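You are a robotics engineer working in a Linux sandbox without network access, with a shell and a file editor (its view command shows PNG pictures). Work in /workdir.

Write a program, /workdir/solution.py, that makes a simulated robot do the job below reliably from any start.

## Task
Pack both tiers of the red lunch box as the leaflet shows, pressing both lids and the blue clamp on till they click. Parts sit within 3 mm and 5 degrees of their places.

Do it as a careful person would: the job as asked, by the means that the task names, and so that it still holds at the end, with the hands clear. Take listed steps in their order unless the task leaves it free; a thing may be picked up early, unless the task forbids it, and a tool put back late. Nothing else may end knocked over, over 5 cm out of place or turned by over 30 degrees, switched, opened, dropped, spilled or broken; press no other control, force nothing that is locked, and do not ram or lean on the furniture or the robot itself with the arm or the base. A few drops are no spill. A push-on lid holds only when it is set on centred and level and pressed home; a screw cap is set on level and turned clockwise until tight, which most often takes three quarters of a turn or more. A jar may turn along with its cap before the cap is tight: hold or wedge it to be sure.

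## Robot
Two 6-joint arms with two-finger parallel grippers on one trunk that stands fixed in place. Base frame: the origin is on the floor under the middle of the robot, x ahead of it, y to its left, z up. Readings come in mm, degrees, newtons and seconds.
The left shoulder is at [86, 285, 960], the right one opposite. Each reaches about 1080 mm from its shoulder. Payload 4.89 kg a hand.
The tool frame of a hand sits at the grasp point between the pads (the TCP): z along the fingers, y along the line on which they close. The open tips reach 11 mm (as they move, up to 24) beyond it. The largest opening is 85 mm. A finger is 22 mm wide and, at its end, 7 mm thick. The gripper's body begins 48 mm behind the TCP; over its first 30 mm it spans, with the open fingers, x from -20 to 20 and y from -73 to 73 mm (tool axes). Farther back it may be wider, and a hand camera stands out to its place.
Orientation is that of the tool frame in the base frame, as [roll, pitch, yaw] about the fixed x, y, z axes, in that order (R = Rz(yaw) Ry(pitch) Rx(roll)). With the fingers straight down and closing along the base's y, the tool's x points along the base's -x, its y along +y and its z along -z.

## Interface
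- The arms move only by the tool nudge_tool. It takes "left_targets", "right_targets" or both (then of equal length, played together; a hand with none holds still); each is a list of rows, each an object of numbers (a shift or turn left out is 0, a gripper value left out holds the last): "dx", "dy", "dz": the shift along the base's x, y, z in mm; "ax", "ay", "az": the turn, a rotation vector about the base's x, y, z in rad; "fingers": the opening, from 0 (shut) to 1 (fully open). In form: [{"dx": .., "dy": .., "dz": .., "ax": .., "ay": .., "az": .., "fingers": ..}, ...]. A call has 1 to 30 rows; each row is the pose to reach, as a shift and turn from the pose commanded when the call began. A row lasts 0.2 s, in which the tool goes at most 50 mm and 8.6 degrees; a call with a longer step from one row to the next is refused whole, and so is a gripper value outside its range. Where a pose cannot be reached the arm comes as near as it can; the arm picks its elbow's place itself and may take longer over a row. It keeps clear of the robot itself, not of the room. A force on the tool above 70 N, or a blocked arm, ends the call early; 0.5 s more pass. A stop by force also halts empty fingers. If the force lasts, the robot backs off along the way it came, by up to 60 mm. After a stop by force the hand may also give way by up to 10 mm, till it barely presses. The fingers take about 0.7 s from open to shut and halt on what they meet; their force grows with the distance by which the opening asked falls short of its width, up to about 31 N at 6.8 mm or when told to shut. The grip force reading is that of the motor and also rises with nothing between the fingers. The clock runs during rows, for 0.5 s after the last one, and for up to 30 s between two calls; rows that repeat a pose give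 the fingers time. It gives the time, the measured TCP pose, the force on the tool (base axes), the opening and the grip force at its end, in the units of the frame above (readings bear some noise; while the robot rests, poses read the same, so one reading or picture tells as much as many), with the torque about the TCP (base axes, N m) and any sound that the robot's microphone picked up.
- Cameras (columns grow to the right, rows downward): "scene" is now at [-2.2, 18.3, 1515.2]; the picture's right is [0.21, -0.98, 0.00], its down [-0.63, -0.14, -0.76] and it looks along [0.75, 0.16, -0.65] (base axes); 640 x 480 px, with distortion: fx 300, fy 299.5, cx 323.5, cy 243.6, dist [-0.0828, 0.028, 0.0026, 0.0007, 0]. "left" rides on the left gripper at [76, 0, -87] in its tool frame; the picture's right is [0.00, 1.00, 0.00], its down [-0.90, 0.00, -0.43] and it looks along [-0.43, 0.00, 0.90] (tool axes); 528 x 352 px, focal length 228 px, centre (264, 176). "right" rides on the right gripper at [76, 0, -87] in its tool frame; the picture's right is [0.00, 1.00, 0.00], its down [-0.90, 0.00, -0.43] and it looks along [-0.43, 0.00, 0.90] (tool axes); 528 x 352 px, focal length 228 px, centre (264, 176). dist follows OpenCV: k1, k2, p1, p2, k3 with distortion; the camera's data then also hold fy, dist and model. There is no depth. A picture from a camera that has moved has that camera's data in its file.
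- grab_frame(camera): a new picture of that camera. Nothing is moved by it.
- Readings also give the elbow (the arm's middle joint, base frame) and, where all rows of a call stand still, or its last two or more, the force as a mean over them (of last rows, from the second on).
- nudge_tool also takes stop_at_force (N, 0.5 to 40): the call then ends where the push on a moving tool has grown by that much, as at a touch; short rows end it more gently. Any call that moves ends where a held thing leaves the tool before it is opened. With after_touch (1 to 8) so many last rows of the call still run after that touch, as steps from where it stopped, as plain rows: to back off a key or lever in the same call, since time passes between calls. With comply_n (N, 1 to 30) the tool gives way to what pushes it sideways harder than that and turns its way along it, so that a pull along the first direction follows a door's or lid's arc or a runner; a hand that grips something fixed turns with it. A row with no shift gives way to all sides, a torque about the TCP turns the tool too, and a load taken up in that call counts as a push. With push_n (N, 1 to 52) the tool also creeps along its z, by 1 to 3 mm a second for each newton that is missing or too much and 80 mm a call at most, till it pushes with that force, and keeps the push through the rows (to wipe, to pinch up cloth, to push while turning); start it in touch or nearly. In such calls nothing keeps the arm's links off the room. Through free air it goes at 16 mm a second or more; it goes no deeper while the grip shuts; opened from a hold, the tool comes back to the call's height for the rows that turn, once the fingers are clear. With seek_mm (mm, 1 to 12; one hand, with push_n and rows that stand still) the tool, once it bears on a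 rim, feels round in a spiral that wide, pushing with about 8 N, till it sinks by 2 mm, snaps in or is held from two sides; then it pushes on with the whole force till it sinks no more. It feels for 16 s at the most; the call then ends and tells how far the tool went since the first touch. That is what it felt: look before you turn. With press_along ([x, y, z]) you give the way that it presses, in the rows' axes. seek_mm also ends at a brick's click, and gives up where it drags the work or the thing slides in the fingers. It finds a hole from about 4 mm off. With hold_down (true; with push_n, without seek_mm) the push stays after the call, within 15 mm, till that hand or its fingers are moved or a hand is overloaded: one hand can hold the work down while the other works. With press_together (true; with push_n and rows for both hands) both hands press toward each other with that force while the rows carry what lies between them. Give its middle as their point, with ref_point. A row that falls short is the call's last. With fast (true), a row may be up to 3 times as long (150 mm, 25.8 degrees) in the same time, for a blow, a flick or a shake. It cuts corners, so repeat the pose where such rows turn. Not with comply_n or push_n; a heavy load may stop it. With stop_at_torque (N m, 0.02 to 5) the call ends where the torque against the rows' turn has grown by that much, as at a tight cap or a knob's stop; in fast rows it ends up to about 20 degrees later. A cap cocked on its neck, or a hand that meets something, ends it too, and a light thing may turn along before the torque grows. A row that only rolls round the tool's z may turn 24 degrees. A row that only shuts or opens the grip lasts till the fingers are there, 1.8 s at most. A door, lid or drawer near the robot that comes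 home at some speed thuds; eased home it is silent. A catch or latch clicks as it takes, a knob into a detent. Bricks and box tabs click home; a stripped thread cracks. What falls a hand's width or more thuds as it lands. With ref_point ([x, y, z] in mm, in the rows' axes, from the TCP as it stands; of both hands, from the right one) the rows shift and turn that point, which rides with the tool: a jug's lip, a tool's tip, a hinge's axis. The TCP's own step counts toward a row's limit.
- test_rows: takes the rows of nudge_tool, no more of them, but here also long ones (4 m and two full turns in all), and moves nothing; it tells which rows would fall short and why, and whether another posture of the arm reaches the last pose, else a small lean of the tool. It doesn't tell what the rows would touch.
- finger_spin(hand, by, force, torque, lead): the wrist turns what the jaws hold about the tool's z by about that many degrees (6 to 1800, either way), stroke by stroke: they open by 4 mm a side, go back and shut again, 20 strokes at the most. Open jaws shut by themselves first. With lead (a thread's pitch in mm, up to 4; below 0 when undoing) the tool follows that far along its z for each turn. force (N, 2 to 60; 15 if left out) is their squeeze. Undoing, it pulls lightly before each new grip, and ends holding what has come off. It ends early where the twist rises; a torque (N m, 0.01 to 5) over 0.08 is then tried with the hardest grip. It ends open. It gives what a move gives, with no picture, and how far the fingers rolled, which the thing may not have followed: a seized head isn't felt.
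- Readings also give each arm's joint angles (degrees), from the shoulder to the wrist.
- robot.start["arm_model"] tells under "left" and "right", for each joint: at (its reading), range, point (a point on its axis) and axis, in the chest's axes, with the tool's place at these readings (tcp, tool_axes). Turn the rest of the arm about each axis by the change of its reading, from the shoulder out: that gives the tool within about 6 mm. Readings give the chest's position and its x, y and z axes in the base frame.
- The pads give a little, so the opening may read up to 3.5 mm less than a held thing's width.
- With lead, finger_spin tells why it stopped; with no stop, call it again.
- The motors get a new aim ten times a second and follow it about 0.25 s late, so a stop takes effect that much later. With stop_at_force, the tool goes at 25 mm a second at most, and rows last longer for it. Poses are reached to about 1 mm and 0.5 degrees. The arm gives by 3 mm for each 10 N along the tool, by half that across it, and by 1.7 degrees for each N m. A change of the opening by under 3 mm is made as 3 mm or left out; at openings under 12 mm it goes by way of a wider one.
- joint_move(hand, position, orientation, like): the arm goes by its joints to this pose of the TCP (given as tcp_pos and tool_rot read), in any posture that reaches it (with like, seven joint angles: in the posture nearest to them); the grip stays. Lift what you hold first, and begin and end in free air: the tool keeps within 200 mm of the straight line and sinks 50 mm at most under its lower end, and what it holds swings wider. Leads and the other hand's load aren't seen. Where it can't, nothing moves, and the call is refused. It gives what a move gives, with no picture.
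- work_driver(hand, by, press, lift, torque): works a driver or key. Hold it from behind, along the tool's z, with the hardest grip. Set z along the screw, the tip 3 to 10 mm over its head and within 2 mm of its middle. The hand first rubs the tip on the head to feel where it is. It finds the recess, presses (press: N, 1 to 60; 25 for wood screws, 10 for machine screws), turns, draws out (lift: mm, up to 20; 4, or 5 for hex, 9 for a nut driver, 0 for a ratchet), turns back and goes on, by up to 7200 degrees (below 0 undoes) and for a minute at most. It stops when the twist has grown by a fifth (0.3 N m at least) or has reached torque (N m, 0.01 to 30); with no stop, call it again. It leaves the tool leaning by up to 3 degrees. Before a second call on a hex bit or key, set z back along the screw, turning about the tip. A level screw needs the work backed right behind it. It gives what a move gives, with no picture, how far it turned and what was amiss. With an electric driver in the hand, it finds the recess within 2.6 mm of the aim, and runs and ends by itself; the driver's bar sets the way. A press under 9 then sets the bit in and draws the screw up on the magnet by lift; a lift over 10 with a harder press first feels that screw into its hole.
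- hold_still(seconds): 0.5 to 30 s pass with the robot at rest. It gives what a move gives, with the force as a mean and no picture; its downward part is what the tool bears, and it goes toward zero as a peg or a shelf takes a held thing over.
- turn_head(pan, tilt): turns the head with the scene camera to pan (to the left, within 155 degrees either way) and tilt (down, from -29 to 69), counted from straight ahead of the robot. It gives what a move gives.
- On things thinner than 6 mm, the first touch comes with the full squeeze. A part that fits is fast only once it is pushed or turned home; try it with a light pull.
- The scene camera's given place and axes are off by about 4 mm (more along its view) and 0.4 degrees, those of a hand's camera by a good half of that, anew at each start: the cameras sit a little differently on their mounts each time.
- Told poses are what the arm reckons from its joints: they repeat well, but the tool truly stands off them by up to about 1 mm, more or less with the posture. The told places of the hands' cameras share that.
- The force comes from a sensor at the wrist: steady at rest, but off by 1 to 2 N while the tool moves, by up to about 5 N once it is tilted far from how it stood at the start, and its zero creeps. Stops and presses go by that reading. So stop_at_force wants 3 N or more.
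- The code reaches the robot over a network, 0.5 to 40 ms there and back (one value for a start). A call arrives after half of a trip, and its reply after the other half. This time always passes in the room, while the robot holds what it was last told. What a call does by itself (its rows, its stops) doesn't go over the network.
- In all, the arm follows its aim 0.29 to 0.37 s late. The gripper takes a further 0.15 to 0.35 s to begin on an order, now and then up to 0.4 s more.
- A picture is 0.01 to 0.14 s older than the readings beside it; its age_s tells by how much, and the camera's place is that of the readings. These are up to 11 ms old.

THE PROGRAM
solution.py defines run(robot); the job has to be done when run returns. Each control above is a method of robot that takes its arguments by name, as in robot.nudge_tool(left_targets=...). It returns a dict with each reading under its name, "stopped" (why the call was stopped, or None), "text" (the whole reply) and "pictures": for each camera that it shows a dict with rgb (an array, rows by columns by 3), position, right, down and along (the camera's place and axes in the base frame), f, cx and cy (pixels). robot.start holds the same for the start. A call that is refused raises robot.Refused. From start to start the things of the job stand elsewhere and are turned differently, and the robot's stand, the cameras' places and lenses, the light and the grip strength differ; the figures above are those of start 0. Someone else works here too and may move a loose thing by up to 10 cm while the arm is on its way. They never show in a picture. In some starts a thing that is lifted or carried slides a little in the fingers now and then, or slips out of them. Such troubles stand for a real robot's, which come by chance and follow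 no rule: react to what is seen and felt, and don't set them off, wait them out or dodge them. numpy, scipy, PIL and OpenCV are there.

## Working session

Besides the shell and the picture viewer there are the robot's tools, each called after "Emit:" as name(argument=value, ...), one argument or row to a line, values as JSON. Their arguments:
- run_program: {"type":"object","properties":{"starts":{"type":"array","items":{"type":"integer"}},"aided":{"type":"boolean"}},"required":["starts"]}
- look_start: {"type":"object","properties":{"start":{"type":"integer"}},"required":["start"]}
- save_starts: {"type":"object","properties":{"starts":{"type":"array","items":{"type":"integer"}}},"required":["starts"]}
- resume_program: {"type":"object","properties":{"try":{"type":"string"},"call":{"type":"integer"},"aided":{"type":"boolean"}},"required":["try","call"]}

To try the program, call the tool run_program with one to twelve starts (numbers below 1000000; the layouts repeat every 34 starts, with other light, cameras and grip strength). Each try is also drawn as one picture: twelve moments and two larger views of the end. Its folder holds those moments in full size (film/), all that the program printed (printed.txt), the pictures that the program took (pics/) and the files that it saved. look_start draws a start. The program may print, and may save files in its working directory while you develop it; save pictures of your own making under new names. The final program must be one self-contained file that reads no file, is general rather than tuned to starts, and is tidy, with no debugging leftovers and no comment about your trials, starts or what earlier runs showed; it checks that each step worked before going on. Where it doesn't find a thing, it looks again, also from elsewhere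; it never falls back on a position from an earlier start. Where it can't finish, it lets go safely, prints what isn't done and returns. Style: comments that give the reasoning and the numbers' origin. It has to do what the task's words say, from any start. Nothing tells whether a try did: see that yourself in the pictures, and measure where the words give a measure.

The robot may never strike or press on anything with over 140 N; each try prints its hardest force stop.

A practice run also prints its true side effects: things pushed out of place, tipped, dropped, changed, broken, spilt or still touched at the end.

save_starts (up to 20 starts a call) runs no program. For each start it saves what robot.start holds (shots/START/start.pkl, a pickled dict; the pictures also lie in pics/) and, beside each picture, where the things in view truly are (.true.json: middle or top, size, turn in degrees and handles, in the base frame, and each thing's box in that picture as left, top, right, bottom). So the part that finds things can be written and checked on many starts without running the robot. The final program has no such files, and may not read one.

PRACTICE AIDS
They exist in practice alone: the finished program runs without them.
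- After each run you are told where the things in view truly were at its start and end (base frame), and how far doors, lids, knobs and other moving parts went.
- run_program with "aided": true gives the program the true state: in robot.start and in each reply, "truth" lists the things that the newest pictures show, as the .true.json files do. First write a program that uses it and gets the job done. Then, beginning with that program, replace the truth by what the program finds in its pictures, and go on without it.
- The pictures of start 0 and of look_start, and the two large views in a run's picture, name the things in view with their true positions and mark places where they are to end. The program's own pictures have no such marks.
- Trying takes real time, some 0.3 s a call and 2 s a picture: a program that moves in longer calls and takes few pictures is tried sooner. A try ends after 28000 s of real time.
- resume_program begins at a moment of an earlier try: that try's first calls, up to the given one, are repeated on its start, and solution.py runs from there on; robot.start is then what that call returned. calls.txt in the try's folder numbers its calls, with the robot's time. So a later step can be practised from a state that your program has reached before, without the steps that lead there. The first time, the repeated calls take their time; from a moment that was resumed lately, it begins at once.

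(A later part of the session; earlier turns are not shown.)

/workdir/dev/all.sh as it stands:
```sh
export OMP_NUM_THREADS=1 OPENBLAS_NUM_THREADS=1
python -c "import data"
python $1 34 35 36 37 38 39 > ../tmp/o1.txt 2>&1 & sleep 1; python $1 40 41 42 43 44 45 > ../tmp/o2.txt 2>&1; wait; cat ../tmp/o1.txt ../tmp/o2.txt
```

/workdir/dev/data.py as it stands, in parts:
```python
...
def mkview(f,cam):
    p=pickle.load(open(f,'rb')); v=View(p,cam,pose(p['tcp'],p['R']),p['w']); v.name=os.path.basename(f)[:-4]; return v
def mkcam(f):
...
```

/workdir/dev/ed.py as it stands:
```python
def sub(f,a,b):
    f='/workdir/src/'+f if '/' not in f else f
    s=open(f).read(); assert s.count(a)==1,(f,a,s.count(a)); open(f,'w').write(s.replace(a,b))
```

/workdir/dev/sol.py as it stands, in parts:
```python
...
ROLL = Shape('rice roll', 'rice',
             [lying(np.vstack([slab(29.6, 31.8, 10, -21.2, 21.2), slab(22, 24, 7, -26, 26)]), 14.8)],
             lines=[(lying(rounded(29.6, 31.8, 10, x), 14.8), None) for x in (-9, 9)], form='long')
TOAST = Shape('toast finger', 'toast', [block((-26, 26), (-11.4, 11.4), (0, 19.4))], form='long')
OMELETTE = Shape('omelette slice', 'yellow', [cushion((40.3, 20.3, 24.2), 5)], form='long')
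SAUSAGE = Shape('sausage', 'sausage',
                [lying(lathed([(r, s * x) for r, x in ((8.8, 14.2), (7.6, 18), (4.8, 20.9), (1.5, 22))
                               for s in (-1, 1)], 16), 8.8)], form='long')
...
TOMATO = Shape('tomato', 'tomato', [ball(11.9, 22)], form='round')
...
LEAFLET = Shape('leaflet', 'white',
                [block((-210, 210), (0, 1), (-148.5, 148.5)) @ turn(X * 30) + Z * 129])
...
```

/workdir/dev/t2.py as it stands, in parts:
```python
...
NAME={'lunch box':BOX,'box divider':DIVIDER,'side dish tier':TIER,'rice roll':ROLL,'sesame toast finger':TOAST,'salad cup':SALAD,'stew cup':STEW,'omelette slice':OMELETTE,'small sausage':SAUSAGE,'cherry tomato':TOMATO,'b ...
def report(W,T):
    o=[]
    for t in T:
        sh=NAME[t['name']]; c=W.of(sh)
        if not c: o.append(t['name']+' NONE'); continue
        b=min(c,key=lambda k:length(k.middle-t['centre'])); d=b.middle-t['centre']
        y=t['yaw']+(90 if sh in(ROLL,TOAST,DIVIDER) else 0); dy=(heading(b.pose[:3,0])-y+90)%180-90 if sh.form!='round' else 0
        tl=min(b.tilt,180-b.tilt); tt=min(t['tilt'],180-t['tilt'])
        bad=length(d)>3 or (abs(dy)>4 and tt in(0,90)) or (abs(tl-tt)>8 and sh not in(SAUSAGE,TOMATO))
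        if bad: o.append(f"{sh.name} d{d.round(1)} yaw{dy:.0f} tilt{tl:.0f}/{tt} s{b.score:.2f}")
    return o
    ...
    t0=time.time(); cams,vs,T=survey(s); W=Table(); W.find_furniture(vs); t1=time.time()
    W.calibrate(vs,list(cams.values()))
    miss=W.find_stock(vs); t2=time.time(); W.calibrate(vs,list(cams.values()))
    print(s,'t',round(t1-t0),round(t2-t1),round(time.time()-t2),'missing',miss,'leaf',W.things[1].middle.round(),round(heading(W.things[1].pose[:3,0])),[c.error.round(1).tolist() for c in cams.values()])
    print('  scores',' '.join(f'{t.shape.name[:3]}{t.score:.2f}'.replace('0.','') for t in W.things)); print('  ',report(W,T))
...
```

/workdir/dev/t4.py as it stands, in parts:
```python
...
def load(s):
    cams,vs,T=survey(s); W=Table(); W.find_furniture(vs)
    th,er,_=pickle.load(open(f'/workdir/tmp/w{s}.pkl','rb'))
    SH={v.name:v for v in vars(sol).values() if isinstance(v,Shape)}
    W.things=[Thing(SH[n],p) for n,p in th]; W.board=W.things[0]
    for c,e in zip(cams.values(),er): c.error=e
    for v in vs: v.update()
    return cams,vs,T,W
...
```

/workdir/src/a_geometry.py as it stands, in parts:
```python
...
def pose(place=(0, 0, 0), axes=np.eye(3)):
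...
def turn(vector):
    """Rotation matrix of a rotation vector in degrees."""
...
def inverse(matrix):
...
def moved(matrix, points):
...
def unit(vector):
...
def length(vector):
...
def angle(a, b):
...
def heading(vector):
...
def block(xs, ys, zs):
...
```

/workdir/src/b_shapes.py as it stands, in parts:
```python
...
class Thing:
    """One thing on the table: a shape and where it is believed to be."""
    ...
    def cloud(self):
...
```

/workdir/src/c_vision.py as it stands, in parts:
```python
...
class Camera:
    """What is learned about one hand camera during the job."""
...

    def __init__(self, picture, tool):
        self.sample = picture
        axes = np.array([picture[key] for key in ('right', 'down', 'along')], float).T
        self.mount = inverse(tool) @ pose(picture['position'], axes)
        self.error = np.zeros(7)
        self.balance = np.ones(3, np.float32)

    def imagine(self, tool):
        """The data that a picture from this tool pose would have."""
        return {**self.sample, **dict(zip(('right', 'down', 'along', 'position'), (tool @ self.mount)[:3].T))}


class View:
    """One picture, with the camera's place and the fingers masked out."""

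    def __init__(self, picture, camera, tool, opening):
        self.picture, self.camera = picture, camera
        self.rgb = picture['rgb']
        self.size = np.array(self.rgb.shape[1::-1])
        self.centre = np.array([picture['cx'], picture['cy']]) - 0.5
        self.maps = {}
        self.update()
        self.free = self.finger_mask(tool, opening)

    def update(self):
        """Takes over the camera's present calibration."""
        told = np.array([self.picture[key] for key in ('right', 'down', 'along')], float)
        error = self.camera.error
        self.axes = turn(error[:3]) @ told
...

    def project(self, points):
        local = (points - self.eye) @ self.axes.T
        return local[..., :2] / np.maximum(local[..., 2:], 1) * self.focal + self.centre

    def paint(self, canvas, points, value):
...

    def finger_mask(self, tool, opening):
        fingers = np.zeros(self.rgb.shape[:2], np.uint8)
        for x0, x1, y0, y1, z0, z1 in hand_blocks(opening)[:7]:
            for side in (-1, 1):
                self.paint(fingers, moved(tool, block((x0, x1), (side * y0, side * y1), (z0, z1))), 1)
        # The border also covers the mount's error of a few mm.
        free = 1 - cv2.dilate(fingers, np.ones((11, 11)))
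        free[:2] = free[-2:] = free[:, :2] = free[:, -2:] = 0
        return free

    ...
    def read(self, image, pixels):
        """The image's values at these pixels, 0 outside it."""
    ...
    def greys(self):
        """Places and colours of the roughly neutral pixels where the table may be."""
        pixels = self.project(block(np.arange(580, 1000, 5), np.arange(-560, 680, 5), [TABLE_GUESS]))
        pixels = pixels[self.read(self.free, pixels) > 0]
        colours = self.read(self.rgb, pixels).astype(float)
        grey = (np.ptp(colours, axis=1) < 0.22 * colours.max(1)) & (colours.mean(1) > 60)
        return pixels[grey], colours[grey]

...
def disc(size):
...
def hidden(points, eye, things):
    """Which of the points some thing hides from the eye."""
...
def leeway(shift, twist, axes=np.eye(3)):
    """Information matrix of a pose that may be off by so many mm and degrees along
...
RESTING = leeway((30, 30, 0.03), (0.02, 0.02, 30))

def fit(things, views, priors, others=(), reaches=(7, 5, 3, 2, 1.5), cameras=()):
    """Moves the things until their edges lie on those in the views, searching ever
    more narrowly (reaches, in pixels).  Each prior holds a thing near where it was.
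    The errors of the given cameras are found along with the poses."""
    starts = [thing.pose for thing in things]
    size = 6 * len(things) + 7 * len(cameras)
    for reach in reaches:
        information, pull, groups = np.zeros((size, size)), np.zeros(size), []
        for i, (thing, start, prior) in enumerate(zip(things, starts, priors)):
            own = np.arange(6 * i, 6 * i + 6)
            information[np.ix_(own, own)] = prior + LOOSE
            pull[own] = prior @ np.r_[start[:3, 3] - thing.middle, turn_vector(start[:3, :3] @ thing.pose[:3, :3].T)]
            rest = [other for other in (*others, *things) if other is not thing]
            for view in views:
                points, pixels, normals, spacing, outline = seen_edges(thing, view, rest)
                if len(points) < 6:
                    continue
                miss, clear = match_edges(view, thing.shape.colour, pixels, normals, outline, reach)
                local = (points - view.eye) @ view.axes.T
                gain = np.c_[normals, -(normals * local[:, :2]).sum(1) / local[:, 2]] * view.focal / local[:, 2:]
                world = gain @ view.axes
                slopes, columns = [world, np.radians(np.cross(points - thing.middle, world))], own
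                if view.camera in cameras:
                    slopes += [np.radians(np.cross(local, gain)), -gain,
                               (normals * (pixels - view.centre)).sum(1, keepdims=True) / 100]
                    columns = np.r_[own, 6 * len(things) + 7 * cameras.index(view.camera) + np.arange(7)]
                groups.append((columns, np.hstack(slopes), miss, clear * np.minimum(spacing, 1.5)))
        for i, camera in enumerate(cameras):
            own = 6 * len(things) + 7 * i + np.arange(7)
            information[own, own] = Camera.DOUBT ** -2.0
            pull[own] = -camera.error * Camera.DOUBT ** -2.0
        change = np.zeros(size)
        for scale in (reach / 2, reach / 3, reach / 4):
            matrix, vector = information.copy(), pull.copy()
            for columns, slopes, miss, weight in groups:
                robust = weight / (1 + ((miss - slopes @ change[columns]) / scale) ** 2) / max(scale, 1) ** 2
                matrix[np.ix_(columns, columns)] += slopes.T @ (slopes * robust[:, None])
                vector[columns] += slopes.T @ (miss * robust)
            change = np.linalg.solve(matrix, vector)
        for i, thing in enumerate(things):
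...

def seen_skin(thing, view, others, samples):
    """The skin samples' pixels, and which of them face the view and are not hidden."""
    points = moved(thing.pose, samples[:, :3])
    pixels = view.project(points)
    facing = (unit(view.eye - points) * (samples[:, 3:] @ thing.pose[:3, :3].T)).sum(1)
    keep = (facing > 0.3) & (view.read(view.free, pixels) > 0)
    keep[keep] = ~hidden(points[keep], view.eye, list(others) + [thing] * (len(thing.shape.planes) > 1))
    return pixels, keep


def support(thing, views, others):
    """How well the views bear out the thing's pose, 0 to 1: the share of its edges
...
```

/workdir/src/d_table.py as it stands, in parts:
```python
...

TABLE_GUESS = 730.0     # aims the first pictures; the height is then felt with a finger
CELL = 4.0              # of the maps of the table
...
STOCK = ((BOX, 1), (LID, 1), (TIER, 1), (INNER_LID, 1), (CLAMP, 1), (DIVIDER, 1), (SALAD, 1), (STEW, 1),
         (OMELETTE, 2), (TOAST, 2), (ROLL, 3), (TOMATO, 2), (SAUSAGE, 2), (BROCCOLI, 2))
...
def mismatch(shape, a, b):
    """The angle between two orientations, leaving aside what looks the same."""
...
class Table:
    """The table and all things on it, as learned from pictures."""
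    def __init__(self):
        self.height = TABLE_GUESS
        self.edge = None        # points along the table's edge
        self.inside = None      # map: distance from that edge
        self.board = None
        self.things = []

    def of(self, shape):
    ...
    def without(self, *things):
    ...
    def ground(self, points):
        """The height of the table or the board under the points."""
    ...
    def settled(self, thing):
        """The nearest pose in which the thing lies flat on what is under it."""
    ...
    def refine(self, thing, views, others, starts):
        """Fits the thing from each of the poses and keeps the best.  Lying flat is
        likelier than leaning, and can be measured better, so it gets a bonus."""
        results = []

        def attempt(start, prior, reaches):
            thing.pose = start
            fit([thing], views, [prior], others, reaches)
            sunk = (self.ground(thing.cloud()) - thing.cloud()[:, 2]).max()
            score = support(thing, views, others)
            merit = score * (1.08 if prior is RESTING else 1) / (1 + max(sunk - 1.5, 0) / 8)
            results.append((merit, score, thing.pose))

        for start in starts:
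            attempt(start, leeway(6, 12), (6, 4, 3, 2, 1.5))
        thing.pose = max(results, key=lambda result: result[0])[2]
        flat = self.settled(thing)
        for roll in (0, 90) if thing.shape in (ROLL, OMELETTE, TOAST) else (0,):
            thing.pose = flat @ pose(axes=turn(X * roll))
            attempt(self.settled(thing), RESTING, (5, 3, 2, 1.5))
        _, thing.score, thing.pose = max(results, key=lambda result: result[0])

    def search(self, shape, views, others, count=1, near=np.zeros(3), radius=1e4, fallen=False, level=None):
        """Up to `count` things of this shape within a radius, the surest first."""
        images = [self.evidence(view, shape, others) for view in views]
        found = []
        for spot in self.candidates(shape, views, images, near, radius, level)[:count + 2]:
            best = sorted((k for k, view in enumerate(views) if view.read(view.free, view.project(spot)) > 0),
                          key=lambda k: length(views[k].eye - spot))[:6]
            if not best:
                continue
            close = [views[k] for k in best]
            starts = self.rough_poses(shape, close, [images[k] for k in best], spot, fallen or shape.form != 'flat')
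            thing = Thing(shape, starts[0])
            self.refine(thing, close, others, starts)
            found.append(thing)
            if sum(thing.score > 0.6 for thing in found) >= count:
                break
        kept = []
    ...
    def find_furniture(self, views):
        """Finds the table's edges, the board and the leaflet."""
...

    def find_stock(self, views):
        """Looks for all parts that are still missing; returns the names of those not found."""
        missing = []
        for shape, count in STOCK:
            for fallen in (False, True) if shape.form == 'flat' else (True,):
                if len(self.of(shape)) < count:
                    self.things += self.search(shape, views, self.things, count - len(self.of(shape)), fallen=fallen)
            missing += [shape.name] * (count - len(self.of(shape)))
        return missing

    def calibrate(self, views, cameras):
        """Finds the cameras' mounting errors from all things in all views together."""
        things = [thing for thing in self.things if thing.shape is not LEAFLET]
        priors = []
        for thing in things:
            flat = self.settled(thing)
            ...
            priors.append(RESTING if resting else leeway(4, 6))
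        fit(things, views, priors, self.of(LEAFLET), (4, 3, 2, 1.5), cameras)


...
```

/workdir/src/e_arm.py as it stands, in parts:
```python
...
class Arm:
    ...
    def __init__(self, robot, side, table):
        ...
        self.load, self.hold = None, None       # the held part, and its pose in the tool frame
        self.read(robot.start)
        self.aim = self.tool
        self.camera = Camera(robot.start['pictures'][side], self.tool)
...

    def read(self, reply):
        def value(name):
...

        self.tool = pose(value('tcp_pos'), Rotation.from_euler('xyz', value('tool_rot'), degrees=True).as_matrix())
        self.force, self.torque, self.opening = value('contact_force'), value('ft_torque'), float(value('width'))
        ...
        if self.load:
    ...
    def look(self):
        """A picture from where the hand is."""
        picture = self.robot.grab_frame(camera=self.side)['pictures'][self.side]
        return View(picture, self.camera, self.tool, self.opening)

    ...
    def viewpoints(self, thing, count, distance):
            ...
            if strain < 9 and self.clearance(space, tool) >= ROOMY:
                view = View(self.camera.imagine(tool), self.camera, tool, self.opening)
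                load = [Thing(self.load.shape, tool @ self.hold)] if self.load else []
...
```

```bash
cd /workdir/dev && python - <<'E'
from ed import sub
s=open('/workdir/src/c_vision.py').read()
a=s.index("    def __init__(self, picture, tool):"); b=s.index("    def project(self")
s=s[:a]+'''    def __init__(self, picture, tool):
        axes = np.array([picture[key] for key in ('right', 'down', 'along')], float).T
        self.mount = inverse(tool) @ pose(picture['position'], axes)
        self.size = np.array(picture['rgb'].shape[1::-1])
        self.focal, self.centre = picture['f'], np.array([picture['cx'], picture['cy']]) - 0.5
        self.error = np.zeros(7)
        self.balance = np.ones(3, np.float32)


class View:
    """One picture, with the fingers masked out.  The camera's place is worked out from
    the tool's, so that what it measures shares the small errors of its own arm."""

    def __init__(self, rgb, camera, tool, opening):
        self.rgb, self.camera, self.tool = rgb, camera, tool
        self.size, self.centre = camera.size, camera.centre
        self.maps = {}
        self.update()
        self.free = self.finger_mask(opening)

    def update(self):
        """Takes over the camera's present calibration."""
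        told, error = self.tool @ self.camera.mount, self.camera.error
        self.axes = turn(error[:3]) @ told[:3, :3].T
        self.eye = moved(told, error[3:6])
        self.focal = self.camera.focal * (1 + error[6] / 100)

'''+s[b:]
s=s.replace("def finger_mask(self, tool, opening):\n        fingers = np.zeros(self.rgb.shape[:2], np.uint8)","def finger_mask(self, opening):\n        fingers = np.zeros(self.size[::-1], np.uint8)").replace("self.paint(fingers, moved(tool, block","self.paint(fingers, moved(self.tool, block")
open('/workdir/src/c_vision.py','w').write(s)
sub('e_arm.py',"View(self.camera.imagine(tool), self.camera, tool, self.opening)","View(None, self.camera, tool, self.opening)")
sub('e_arm.py','''        picture = self.robot.grab_frame(camera=self.side)['pictures'][self.side]
        return View(picture, self.camera, self.tool, self.opening)''','''        rgb = self.robot.grab_frame(camera=self.side)['pictures'][self.side]['rgb']
        return View(rgb, self.camera, self.tool, self.opening)''')
sub('e_arm.py','''        self.read(robot.start)
''','''        self.bias = 0.0                         # added to its heights; found by touching the table
        self.read(robot.start)
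''')
sub('e_arm.py',"self.tool = pose(value('tcp_pos'), Rotation.from_euler('xyz', value('tool_rot'), degrees=True).as_matrix())","self.tool = pose(value('tcp_pos') + Z * self.bias,\n                         Rotation.from_euler('xyz', value('tool_rot'), degrees=True).as_matrix())")
sub('/workdir/dev/data.py',"View(p,cam,","View(p['rgb'],cam,")
sub('/workdir/dev/data.py',"v.name=","v.picture=p; v.name=")
# the table's height is a constant of the frame
s=open('/workdir/src/d_table.py').read()
s=s.replace("TABLE_GUESS = 730.0     # aims the first pictures; the height is then felt with a finger","TABLE = 730.0           # the table's height; each arm's readings are tied to it by a touch")
s=s.replace("        self.height = TABLE_GUESS\n","").replace("self.height","TABLE")
s=s.replace('''    def calibrate(self, views, cameras):
        """Finds the cameras' mounting errors from all things in all views together."""
        things = [thing for thing in self.things if thing.shape is not LEAFLET]
''','''    def calibrate(self, views):
        """Finds a camera's mounting errors from all the things in its views together."""
        things = [thing for thing in self.things if thing.shape is not LEAFLET
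                  and sum(view.read(view.free, view.project(thing.middle)) for view in views) > 1]
''').replace("fit(things, views, priors, self.of(LEAFLET), (4, 3, 2, 1.5), cameras)","fit(things, views, priors, self.without(*things), (4, 3, 2, 1.5), views[0].camera)")
open('/workdir/src/d_table.py','w').write(s)
s=open('/workdir/src/c_vision.py').read().replace("TABLE_GUESS","TABLE")
s=s.replace("reaches=(7, 5, 3, 2, 1.5), cameras=()):","reaches=(7, 5, 3, 2, 1.5), camera=None):").replace("The errors of the given cameras are found along with the poses.","If the views' camera is given, its errors are found along with the poses.")
s=s.replace("size = 6 * len(things) + 7 * len(cameras)","size = 6 * len(things) + 7\n    lens = np.arange(size - 7, size)")
s=s.replace("if view.camera in cameras:","if camera:").replace("columns = np.r_[own, 6 * len(things) + 7 * cameras.index(view.camera) + np.arange(7)]","columns = np.r_[own, lens]")
a=s.index("        for i, camera in enumerate(cameras):\n            own"); b=s.index("        change = np.zeros(size)")
s=s[:a]+"        information[lens, lens] = Camera.DOUBT ** -2.0\n        pull[lens] = -camera.error * Camera.DOUBT ** -2.0 if camera else 0\n"+s[b:]
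a=s.index("        for i, camera in enumerate(cameras):"); b=s.index("def seen_skin")
s=s[:a]+"        if camera:\n            camera.error = camera.error + change[lens]\n            for view in views:\n                view.update()\n\n\n"+s[b:]
open('/workdir/src/c_vision.py','w').write(s)
s=open('t2.py').read().replace("W.calibrate(vs,list(cams.values()))\n    miss","miss").replace("W.calibrate(vs,list(cams.values()))","W.calibrate(vs[10:]); W.calibrate(vs[:10])")
open('t2.py','w').write(s)
E
bash all.sh t2.py | cut -c1-420
```

```text
34 t 2 15 1 missing [] leaf [1113.   61.  859.] -93 [[-0.1, 0.1, 0.4, -1.1, 0.4, 1.8, 0.0], [0.3, -0.3, -0.2, -0.2, 1.0, -1.0, -0.0]]
  scores boa43 lea53 lun54 red56 upp50 whi56 cla30 div51 sal56 ste48 ome54 ome51 toa52 toa48 ric57 ric53 ric49 tom40 tom38 sau51 sau51 bro42 bro40
   ['toast finger d[0.6 0.5 1.6] yaw2 tilt54/15 s0.52', 'omelette slice d[0.1 0.5 2. ] yaw2 tilt31/90 s0.51']
35 t 2 14 1 missing [] leaf [1106.  -28.  859.] -91 [[0.1, 0.1, 0.1, 0.5, -1.5, -2.8, -0.0], [0.0, 0.1, 0.1, -1.2, -0.9, -3.8, -0.1]]
  scores boa54 lea53 lun59 red64 upp60 whi69 cla63 div66 sal57 ste53 ome61 ome51 toa56 toa55 ric60 ric53 ric50 tom46 tom36 sau56 sau52 bro54 bro47
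   ['rice roll d[0.  0.2 0.9] yaw-1 tilt90/0 s0.60', 'rice roll d[-0.7  0.5  0.9] yaw-0 tilt90/0 s0.50', 'rice roll d[-0.2  0.1  0.9] yaw-0 tilt90/0 s0.53', 'toast finger d[-0.1  1.4  1.4] yaw-0 tilt90/0 s0.55']
36 t 2 13 1 missing [] leaf [1133.   92.  859.] -89 [[-0.0, -0.3, 0.1, 1.6, -1.1, -1.8, -0.1], [0.1, 0.2, 0.1, 0.2, -1.4, 1.0, 0.3]]
  scores boa52 lea50 lun61 red62 upp47 whi53 cla40 div44 sal54 ste65 ome55 ome44 toa66 toa56 ric59 ric53 ric47 tom52 tom50 sau59 sau56 bro50 bro49
   ['rice roll d[-0.1 -0.7  0.9] yaw1 tilt90/0 s0.47', 'rice roll d[0.  0.1 0.7] yaw-0 tilt85/0 s0.53', 'rice roll d[ 0.1 -0.5  2.3] yaw-0 tilt8/0 s0.59', 'salad cup d[-0.5 -2.2  3.8] yaw0 tilt37/0 s0.54', 'omelette slice d[-0.4  0.5  1.7] yaw-0 tilt9/0 s0.55']
37 t 2 14 1 missing [] leaf [1121.  -91.  859.] -92 [[-0.2, -0.1, 0.2, 0.5, -1.3, -1.0, -0.2], [-0.3, 0.0, 0.1, 3.1, -0.7, 5.9, 0.0]]
  scores boa48 lea38 lun51 red59 upp47 whi60 cla46 div54 sal56 ste57 ome59 ome51 toa61 toa51 ric60 ric55 ric46 tom46 tom42 sau55 sau50 bro48 bro46
   ['rice roll d[-0.3  0.1  1.2] yaw-1 tilt23/0 s0.60', 'rice roll d[-0.6  0.   0.9] yaw-0 tilt90/0 s0.46', 'rice roll d[ 0.3 -0.5  1.7] yaw-1 tilt85/0 s0.55', 'toast finger d[-0.8 -0.9  1.1] yaw-1 tilt86/0 s0.51', 'omelette slice d[ 1.6 -0.7  0.9] yaw-5 tilt9/0 s0.51', 'sausage d[ 0.7 -3.  -0.2] yaw-1 tilt0/0 s0.50']
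38 t 2 15 1 missing [] leaf [1080.  110.  859.] -92 [[-0.0, -0.3, -0.2, -0.1, 2.3, 1.1, 0.1], [0.0, 0.2, -0.2, -2.8, 1.4, 2.0, 0.1]]
  scores boa47 lea44 lun55 red48 upp43 whi49 cla38 div45 sal48 ste54 ome51 ome42 toa59 toa48 ric53 ric48 ric31 tom38 tom35 sau47 sau46 bro48 bro42
   ['rice roll d[ -34.9 -143.3    5.4] yaw5 tilt34/0 s0.31', 'rice roll d[-0.6  0.7  0.9] yaw-1 tilt90/0 s0.48', 'toast finger d[1.2 1.1 1.7] yaw-2 tilt79/19 s0.48', 'omelette slice d[ 1.8 -0.6  6. ] yaw2 tilt46/0 s0.42', 'omelette slice d[-1.9  1.5  3.8] yaw1 tilt63/0 s0.51']
39 t 2 14 1 missing [] leaf [1091.   59.  859.] -91 [[-0.1, 0.1, 0.1, 2.7, 4.1, 3.3, 0.3], [-0.3, -0.1, 0.1, -0.6, 1.5, 0.9, 0.1]]
  scores boa62 lea45 lun50 red54 upp39 whi39 cla40 div41 sal58 ste73 ome72 ome68 toa80 toa49 ric71 ric68 ric57 tom61 tom48 sau82 sau74 bro77 bro57
   ['rice roll d[-0.4  0.1  0.9] yaw0 tilt90/0 s0.57', 'rice roll d[-0.3  0.1  0.9] yaw-1 tilt90/0 s0.71']
40 t 2 14 1 missing [] leaf [1093. -123.  859.] -88 [[-0.1, 0.1, -0.1, 1.3, -1.8, -3.3, 0.1], [0.2, 0.1, -0.2, 2.5, 0.2, 1.3, 0.5]]
  scores boa40 lea50 lun43 red56 upp37 whi53 cla39 div44 sal52 ste51 ome45 ome36 toa65 toa51 ric49 ric41 ric39 tom42 tom39 sau50 sau44 bro44 bro36
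   ['rice roll d[-0.9 -0.   0.9] yaw1 tilt90/0 s0.49', 'tomato d[-1.7  0.6  3.1] yaw0 tilt20/0 s0.42']
41 t 2 14 1 missing [] leaf [1121.   37.  859.] -88 [[0.2, -0.1, 0.0, -3.5, -1.4, -6.0, 0.1], [-0.2, 0.0, 0.1, -1.1, 1.0, 1.5, 0.4]]
  scores boa55 lea49 lun51 red50 upp38 whi48 cla49 div49 sal54 ste69 ome58 ome50 toa66 toa56 ric55 ric52 ric50 tom58 tom42 sau63 sau58 bro54 bro48
   ['upper tier d[11.1  5.9 -0. ] yaw25 tilt0/0 s0.38', 'rice roll d[ 84.3 199.8  12.5] yaw-86 tilt3/0 s0.55', 'rice roll d[ 0.  -0.3  0.9] yaw-1 tilt90/0 s0.50', 'toast finger d[-0.3 -0.4  1.4] yaw-1 tilt90/0 s0.56']
42 t 2 12 1 missing [] leaf [1115.  126.  859.] -94 [[0.4, 0.1, 0.1, 0.2, 1.7, -0.6, 0.1], [-0.2, 0.1, -0.2, 1.0, 1.7, -2.6, 0.2]]
  scores boa44 lea36 lun53 red41 upp48 whi72 cla37 div52 sal61 ste53 ome61 ome54 toa72 toa63 ric57 ric56 ric55 tom49 tom38 sau74 sau52 bro65 bro49
   ['rice roll d[0.1 0.8 0.9] yaw-1 tilt90/0 s0.56']
43 t 2 13 1 missing [] leaf [1108.   38.  859.] -89 [[0.0, 0.1, -0.2, -2.5, -0.2, -4.4, -0.0], [0.1, 0.1, -0.0, 1.5, 0.3, -0.9, 0.1]]
  scores boa45 lea59 lun53 red40 upp36 whi42 cla36 div42 sal45 ste62 ome68 ome48 toa66 toa53 ric75 ric52 ric50 tom67 tom64 sau69 sau67 bro58 bro55
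   []
44 t 2 15 1 missing [] leaf [1102.   28.  859.] -92 [[0.1, -0.1, -0.2, 3.5, 2.0, 2.6, 0.0], [0.3, 0.2, -0.1, -1.1, -1.9, 1.9, 0.0]]
  scores boa44 lea51 lun58 red52 upp50 whi66 cla43 div40 sal48 ste44 ome64 ome44 toa56 toa51 ric61 ric55 ric48 tom43 tom36 sau59 sau51 bro59 bro45
   ['rice roll d[-1.  -0.2  0.9] yaw1 tilt90/0 s0.55', 'toast finger d[0.3 0.7 1.4] yaw2 tilt90/0 s0.51']
45 t 2 12 1 missing [] leaf [1084.  -50.  859.] -89 [[0.3, 0.1, 0.2, 0.3, 0.5, 2.3, -0.0], [-0.1, 0.1, -0.3, 0.9, 0.7, 3.3, -0.0]]
  scores boa54 lea58 lun60 red58 upp57 whi70 cla50 div52 sal61 ste56 ome58 ome56 toa70 toa62 ric62 ric54 ric52 tom57 tom53 sau59 sau59 bro54 bro49
   ['rice roll d[-0.4 -0.4  0.9] yaw-0 tilt90/0 s0.62', 'toast finger d[ 2.3 -0.5 -0.3] yaw5 tilt0/0 s0.62']
```

```bash
cd /workdir/dev && python - <<'E'
from ed import sub
sub('d_table.py','''    def find_stock(self, views):
        """Looks for all parts that are still missing; returns the names of those not found."""
        missing = []
        for shape, count in STOCK:
''','''    def find_stock(self, views, stock=STOCK):
        """Looks for the parts that are still missing; returns the names of those not found."""
        missing = []
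        for shape, count in stock:
''')
sub('d_table.py','''    def calibrate(self, views):
        """Finds a camera's mounting errors from all the things in its views together."""
        things = [thing for thing in self.things if thing.shape is not LEAFLET
                  and sum(view.read(view.free, view.project(thing.middle)) for view in views) > 1]
        priors = []
        for thing in things:
            flat = self.settled(thing)
            resting = mismatch(thing.shape, flat, thing.pose) < 0.5
            thing.pose = flat if resting else thing.pose
            priors.append(RESTING if resting else leeway(4, 6))
        fit(things, views, priors, self.without(*things), (4, 3, 2, 1.5), views[0].camera)
''','''    def calibrate(self, all_views):
        """Finds each camera's mounting errors from all the things in its views together."""
        for camera in dict.fromkeys(view.camera for view in all_views):
            views = [view for view in all_views if view.camera is camera]
            things = [thing for thing in self.things if thing.shape is not LEAFLET
                      and sum(view.read(view.free, view.project(thing.middle)) for view in views) > 1]
            priors = []
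            for thing in things:
                flat = self.settled(thing)
                resting = mismatch(thing.shape, flat, thing.pose) < 0.5
                thing.pose = flat if resting else thing.pose
                priors.append(RESTING if resting else leeway(4, 6))
            fit(things, views, priors, self.without(*things), (4, 3, 2, 1.5), camera)

    def take_stock(self, views):
        """Finds everything.  The big parts first serve to calibrate the cameras,
        which the search for the small ones needs."""
        self.find_furniture(views)
        self.find_stock(views, STOCK[:4])
        self.calibrate(views)
        self.things = self.things[:2]
        missing = self.find_stock(views)
        self.calibrate(views)
        return missing
''')
sub('d_table.py','''        results = []

        def attempt(start, prior, reaches):
            thing.pose = start
            fit([thing], views, [prior], others, reaches)
            sunk = (self.ground(thing.cloud()) - thing.cloud()[:, 2]).max()
            score = support(thing, views, others)
            merit = score * (1.08 if prior is RESTING else 1) / (1 + max(sunk - 1.5, 0) / 8)
            results.append((merit, score, thing.pose))

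        for start in starts:
            attempt(start, leeway(6, 12), (6, 4, 3, 2, 1.5))
        thing.pose = max(results, key=lambda result: result[0])[2]
        flat = self.settled(thing)
        for roll in (0, 90) if thing.shape in (ROLL, OMELETTE, TOAST) else (0,):
            thing.pose = flat @ pose(axes=turn(X * roll))
            attempt(self.settled(thing), RESTING, (5, 3, 2, 1.5))
        _, thing.score, thing.pose = max(results, key=lambda result: result[0])
''','''        def attempt(start, prior, reaches):
            thing.pose = start
            if prior is RESTING:
                thing.pose = self.settled(thing)
            fit([thing], views, [prior], others, reaches)
            sunk = (self.ground(thing.cloud()) - thing.cloud()[:, 2]).max()
            score = support(thing, views, others)
            return score * (1.08 if prior is RESTING else 1) / (1 + max(sunk - 1.5, 0) / 8), score, thing.pose

        def best(results):
            _, thing.score, thing.pose = max(results, key=lambda result: result[0])

        top = thing.pose[:3, 2]
        best([attempt(start, leeway(6, 12), (6, 4, 3, 2, 1.5)) for start in starts])
        best([attempt(start, prior, (4, 3, 2, 1.5))
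              for start in self.right_side_up(thing, views, others, top) for prior in (leeway(4, 8), RESTING)])

    def right_side_up(self, thing, views, others, top):
        """The outline does not tell which side of a food is its top.  These are its
        poses with z through the top; `top` is what was believed so far."""
        if thing.shape is TOMATO:
            return [pose(thing.middle)]
        if thing.shape.form != 'long':
            return [thing.pose]
        if thing.shape is SAUSAGE:
            return [pose(thing.middle, turn(Z * heading(thing.pose[:3, 0])) @ turn(Y * (angle(thing.pose[:3, 0], Z) - 90)))]
        sides = [thing.pose @ pose(axes=turn(X * a)) for a in (0, 90, 180, 270)]
        if thing.shape is OMELETTE:
            # Top and bottom look alike; one that fell off the board points away from it.
            likely = Z + 0.3 * unit(thing.middle - self.board.middle)
            return [max(sides[k::2], key=lambda side: side[:3, 2] @ likely) for k in (0, 1)]
        return [max(sides, key=lambda side: seeds(Thing(thing.shape, side), views, others) + 0.05 * side[:3, 2] @ top)]
''')
open('/workdir/src/c_vision.py','a').write('''

def seeds(thing, views, others):
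    """How much the upper face of a roll or toast looks strewn with sesame, which is black
    on the rolls and white on the toast.  A face that is not seen gets 1: more than
    a bare one, less than a strewn one."""
    roll = thing.shape is ROLL
    xs = np.r_[-19:-11:0.8, 12:20:0.8] if roll else np.arange(-21, 21.1, 0.8)
    points = moved(thing.pose, block(xs, np.arange(-6.4, 6.5, 0.8), thing.shape.half[2:]))
    total, weight = 0.05, 0.05
    for view in views:
        facing = unit(view.eye - thing.middle) @ thing.pose[:3, 2]
        pixels = view.project(points)
        seen = (view.read(view.free, pixels) > 0) & ~hidden(points, view.eye, others)
        if facing > 0.25 and seen.any():
            scale = view.focal / length(view.eye - thing.middle)
            blue = view.rgb[..., 2].astype(np.float32)
            specks = cv2.morphologyEx(blue, cv2.MORPH_BLACKHAT if roll else cv2.MORPH_TOPHAT, disc(int(4 * scale + 2) | 1))
            contrast = np.percentile(view.read(specks, pixels[seen]), 90) / np.median(view.read(view.rgb[..., 0], pixels[seen]))
            share = (facing * scale) ** 2 * seen.mean()
            total, weight = total + share * contrast / SEED_CONTRAST[roll], weight + share
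    return total / weight


SEED_CONTRAST = (0.1, 0.15)
''')
s=open('t2.py').read()
a=s.index("W=Table();"); b=s.index("    print(s,'t'")
s=s[:a]+"W=Table(); miss=W.take_stock(vs); t1=t2=time.time()\n"+s[b:]
s=s.replace("tl=min(b.tilt,180-b.tilt); tt=min(t['tilt'],180-t['tilt'])","tl=b.tilt; tt=t['tilt']")
open('t2.py','w').write(s)
E
cat > t9.py <<'E'
# close-ups: refine from the survey's pose
from t4 import *
from t2 import NAME
np.set_printoptions(suppress=True,linewidth=200)
for s in map(int,sys.argv[1:]):
    cams,vs,T,W=load(s)
    for i,t in enumerate(T):
        sh=NAME[t['name']]
        fs=sorted(glob.glob(f'/workdir/runs/008_start{s}/cl_{i}_*.pkl'))
        if not W.of(sh): continue
        th=min(W.of(sh),key=lambda k:length(k.middle-t['centre'])); others=W.without(th)
        def sd(views): return np.array([seeds(Thing(sh,th.pose@pose(axes=turn(X*a))),views,others) for a in (0,90,180,270)]).round(2) if sh in(ROLL,TOAST) else ''
        if sh in (ROLL,TOAST): print(s,sh.name,'survey tilt',round(th.tilt),t['tilt'],sd(sorted(vs,key=lambda v:length(v.eye-th.middle))[:6]))
        if not fs: continue
        cl=[mkview(f,cams['left' if t['centre'][1]>0 else 'right']) for f in fs][::2]
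        W.refine(th,cl,others,[th.pose])
        print(s,'   close',sh.name,(th.middle-t['centre']).round(1),'tilt',round(th.tilt),t['tilt'],'s%.2f'%th.score,sd(cl))
E
bash all.sh t2.py | grep -v scores | cut -c1-420; bash all.sh t9.py
```

```text
34 t 16 0 0 missing [] leaf [1113.   61.  859.] -93 [[-0.1, 0.1, 0.4, -1.2, 0.2, 1.6, 0.1], [0.3, -0.2, -0.1, 0.3, 1.5, -1.4, -0.1]]
   []
35 t 15 0 0 missing [] leaf [1106.  -28.  859.] -91 [[0.1, 0.1, 0.1, 0.5, -1.3, -2.5, -0.1], [-0.1, 0.1, 0.1, -1.3, -0.1, -4.5, -0.1]]
   ['divider d[  3.8 -10.6  -0. ] yaw-0 tilt0/0 s0.52', 'omelette slice d[2.5 3.  0.1] yaw2 tilt0/0 s0.81', 'sausage d[ 2.   2.4 -0.2] yaw-0 tilt0/0 s0.68']
36 t 15 0 0 missing [] leaf [1133.   92.  859.] -89 [[-0.1, -0.3, 0.1, 1.5, -1.2, -2.0, 0.0], [0.1, 0.2, 0.1, 0.3, -1.5, 1.8, 0.2]]
   ['rice roll d[ 0.1 -0.5  1.9] yaw-0 tilt174/0 s0.66']
37 t 16 0 0 missing [] leaf [1121.  -91.  859.] -92 [[-0.2, -0.1, 0.2, 0.8, -1.8, -1.1, 0.0], [-0.3, 0.0, 0.1, 3.1, -0.9, 6.5, -0.1]]
   []
38 t 17 0 0 missing [] leaf [1080.  110.  859.] -92 [[-0.0, -0.3, -0.2, -0.2, 2.4, 1.0, 0.1], [-0.1, 0.2, -0.2, -3.3, 2.3, 2.5, 0.1]]
   ['rice roll d[-2.3 -0.   0.9] yaw-40 tilt90/0 s0.35']
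39 t 15 0 0 missing [] leaf [1091.   59.  859.] -91 [[-0.2, 0.2, 0.0, 3.3, 4.7, 5.2, -0.1], [-0.3, -0.0, 0.1, -0.3, 1.3, 1.3, 0.1]]
   []
40 t 16 0 0 missing [] leaf [1093. -123.  859.] -88 [[-0.1, 0.1, -0.1, 1.3, -1.9, -3.5, 0.0], [0.1, 0.1, -0.2, 2.5, 0.5, 2.2, 0.2]]
   ['rice roll d[ 0.1  0.1 -0.2] yaw-0 tilt180/0 s0.65', 'rice roll d[-0.5  0.3  1.5] yaw-9 tilt150/30 s0.65', 'toast finger d[-1.2  0.2  2.6] yaw1 tilt177/90 s0.62', 'tomato d[-1.3  0.6  2.8] yaw0 tilt13/0 s0.58']
41 t 15 0 0 missing [] leaf [1121.   37.  859.] -88 [[0.2, -0.2, 0.0, -3.6, -1.4, -6.1, 0.0], [-0.1, 0.0, 0.1, -1.1, 0.1, 3.2, 0.1]]
   []
42 t 16 0 0 missing [] leaf [1115.  126.  859.] -94 [[0.4, 0.1, 0.1, 0.2, 1.8, -0.6, 0.2], [-0.1, 0.0, -0.1, 0.6, 1.5, -2.6, 0.3]]
   ['toast finger d[-0.4 -0.3  1.8] yaw2 tilt174/90 s0.55']
43 t 17 0 0 missing [] leaf [1108.   38.  859.] -89 [[0.0, 0.1, -0.2, -2.5, -0.2, -5.0, 0.1], [0.0, 0.1, -0.0, 1.8, 0.8, -1.0, 0.0]]
   []
44 t 19 0 0 missing [] leaf [1102.   28.  859.] -92 [[0.1, -0.0, -0.2, 3.7, 2.3, 3.0, -0.1], [0.2, 0.3, -0.1, -0.8, -1.4, 1.3, 0.0]]
   ['rice roll d[-3.3  4.7 -0.2] yaw23 tilt0/0 s0.40']
45 t 14 0 0 missing [] leaf [1084.  -50.  859.] -89 [[0.3, 0.1, 0.2, 0.3, 0.6, 2.4, -0.0], [-0.2, 0.1, -0.3, 0.6, 1.4, 2.5, 0.1]]
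   []
34 rice roll survey tilt 3 0 [1.73 1.   1.   1.  ]
34 rice roll survey tilt 5 0 [1.27 1.   1.   0.49]
34 rice roll survey tilt 179 180 [1.   0.46 0.45 1.  ]
34    close rice roll [-4.4  6.  -0.2] tilt 180 180 s0.02 [1.   0.31 0.22 1.  ]
34 toast finger survey tilt 15 15 [1.93 1.   1.   0.68]
34    close toast finger [0.6 0.1 0.6] tilt 15 15 s0.80 [3.2 1.  1.  0.6]
34 toast finger survey tilt 0 0 [2.58 1.15 1.   1.  ]
34    close omelette slice [0.5 0.3 1.3] tilt 92 90 s0.84 
34    close sausage [ 0.5 -0.1  0.9] tilt 3 144 s0.77 
35 rice roll survey tilt 3 0 [3.   0.82 1.   0.95]
35 rice roll survey tilt 0 0 [1.7  1.   1.   0.67]
35 rice roll survey tilt 1 0 [2.59 0.79 1.   1.  ]
35 toast finger survey tilt 2 0 [2.2  0.89 1.   0.71]
35 toast finger survey tilt 1 0 [2.49 0.76 1.   1.08]
35    close tomato [ 1.2  1.5 -0.2] tilt 0 77 s0.45 
36 rice roll survey tilt 0 0 [1.85 0.87 1.   0.69]
36 rice roll survey tilt 0 0 [1.4  1.   1.   0.27]
36 rice roll survey tilt 174 0 [1.   1.   0.85 0.5 ]
36 toast finger survey tilt 1 0 [1.3  0.61 1.   0.56]
36 toast finger survey tilt 0 0 [1.22 0.5  1.   1.  ]
36    close stew cup [ 0.3 -0.4  0.7] tilt 31 29 s0.76 
37 rice roll survey tilt 0 0 [1.67 1.   1.   0.55]
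37 rice roll survey tilt 2 0 [1.68 0.56 1.   1.  ]
37 rice roll survey tilt 5 0 [1.54 1.   1.   0.39]
37 toast finger survey tilt 0 0 [1.8  0.65 1.   1.  ]
37 toast finger survey tilt 0 0 [2.15 0.96 1.   1.  ]
38 rice roll survey tilt 90 0 [0.47 0.66 2.08 1.  ]
38 rice roll survey tilt 177 180 [1.   1.   0.6  0.62]
38    close rice roll [-0.1  0.5  1.3] tilt 176 180 s0.75 [1.   0.94 0.62 1.  ]
38 rice roll survey tilt 23 21 [1.61 0.83 1.   0.88]
38    close rice roll [-0.2  0.4  0.9] tilt 22 21 s0.72 [2.67 1.03 1.   0.89]
38 toast finger survey tilt 17 17 [2.58 1.   1.   0.68]
38    close toast finger [-0.5  0.4  0.5] tilt 17 17 s0.72 [4.1  1.   1.   0.57]
38 toast finger survey tilt 19 19 [2.16 0.6  1.   1.  ]
38    close toast finger [-0.1 -0.5  1.1] tilt 20 19 s0.82 [2.83 1.   1.   1.  ]
38    close stew cup [-1.1 -1.1  4.6] tilt 23 29 s0.04 
39 rice roll survey tilt 0 0 [2.4  1.1  1.   1.13]
39 rice roll survey tilt 90 90 [1.   1.   0.75 0.55]
39    close rice roll [-0.9  0.1 -0.1] tilt 90 90 s0.78 [1.22 0.91 1.   1.  ]
39 rice roll survey tilt 0 0 [2.42 0.73 1.   1.06]
39 toast finger survey tilt 12 10 [2.62 0.72 1.   1.  ]
39    close toast finger [0.1 0.4 0.3] tilt 11 10 s0.71 [3.79 1.   1.   0.87]
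39 toast finger survey tilt 0 0 [3.1  0.81 1.   0.86]
39    close salad cup [0.2 0.6 0.6] tilt 33 32 s0.73 
40 rice roll survey tilt 180 0 [1.   0.23 0.81 1.  ]
40 rice roll survey tilt 0 0 [1.03 0.53 1.   0.38]
40 rice roll survey tilt 150 30 [1.  1.  0.8 1. ]
40    close rice roll [0.1 0.4 0.5] tilt 33 30 s0.62 [1.52 0.4  1.   1.  ]
40 toast finger survey tilt 2 0 [1.27 1.   1.   1.  ]
40 toast finger survey tilt 177 90 [1.  1.  0.2 0.3]
40    close toast finger [0.1 1.1 0.4] tilt 90 90 s0.68 [2.55 0.23 1.   1.  ]
40    close sausage [-0.6  0.2 -0.2] tilt 0 108 s0.63 
41 rice roll survey tilt 0 0 [2.01 1.   1.   1.  ]
41 rice roll survey tilt 0 0 [1.9  0.86 1.   1.  ]
41 rice roll survey tilt 0 0 [1.96 0.66 1.   1.  ]
41 toast finger survey tilt 0 0 [2.78 0.79 1.   0.6 ]
41 toast finger survey tilt 1 0 [2.55 0.51 1.   0.89]
41    close omelette slice [-0.1  0.3  0.2] tilt 90 90 s0.82 
41    close sausage [-0.7  1.2 -0.5] tilt 28 32 s0.77 
41    close tomato [ 0.1  0.3 -1.2] tilt 0 140 s0.58 
42 rice roll survey tilt 0 0 [2.24 1.   1.   0.51]
42 rice roll survey tilt 0 0 [2.63 1.08 1.   1.  ]
42 rice roll survey tilt 0 0 [1.29 1.   1.   0.51]
42 toast finger survey tilt 0 0 [1.8  0.73 1.   0.53]
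42 toast finger survey tilt 174 90 [1.   1.   0.27 0.3 ]
42    close toast finger [-0.   0.1  0.4] tilt 90 90 s0.72 [3.09 0.33 1.   1.  ]
42    close sausage [ 0.3  0.3 -0. ] tilt 30 30 s0.71 
43 rice roll survey tilt 3 0 [3.33 1.   1.   0.82]
43 rice roll survey tilt 1 0 [2.94 1.   1.   0.66]
43 rice roll survey tilt 0 0 [2.29 1.   1.   1.16]
43 toast finger survey tilt 2 0 [3.85 1.4  1.   0.86]
43 toast finger survey tilt 0 0 [3.81 1.09 1.   1.  ]
43    close tomato [ 0.6  0.3 -0.2] tilt 0 103 s0.55 
44 rice roll survey tilt 1 0 [3.11 1.   1.   0.95]
44 rice roll survey tilt 0 0 [1.51 1.03 1.   0.75]
44 rice roll survey tilt 4 0 [2.69 1.   1.   0.69]
44 toast finger survey tilt 3 0 [3.84 1.   1.   0.75]
44 toast finger survey tilt 16 15 [3.62 1.01 1.   0.61]
44    close toast finger [-0.4  0.2  0.9] tilt 15 15 s0.70 [4.56 0.87 1.   0.68]
44    close sausage [-0.3 -0.2  1.7] tilt 4 108 s0.78 
45 rice roll survey tilt 1 0 [2.09 0.91 1.   1.  ]
45 rice roll survey tilt 2 0 [2.05 1.   1.   0.47]
45 rice roll survey tilt 16 15 [2.54 1.28 1.   1.  ]
45    close rice roll [-0.4 -0.3  0.9] tilt 16 15 s0.81 [3.34 1.   1.   1.25]
45 toast finger survey tilt 0 0 [2.78 1.   1.   0.59]
45 toast finger survey tilt 2 0 [2.79 1.   1.   0.62]
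```

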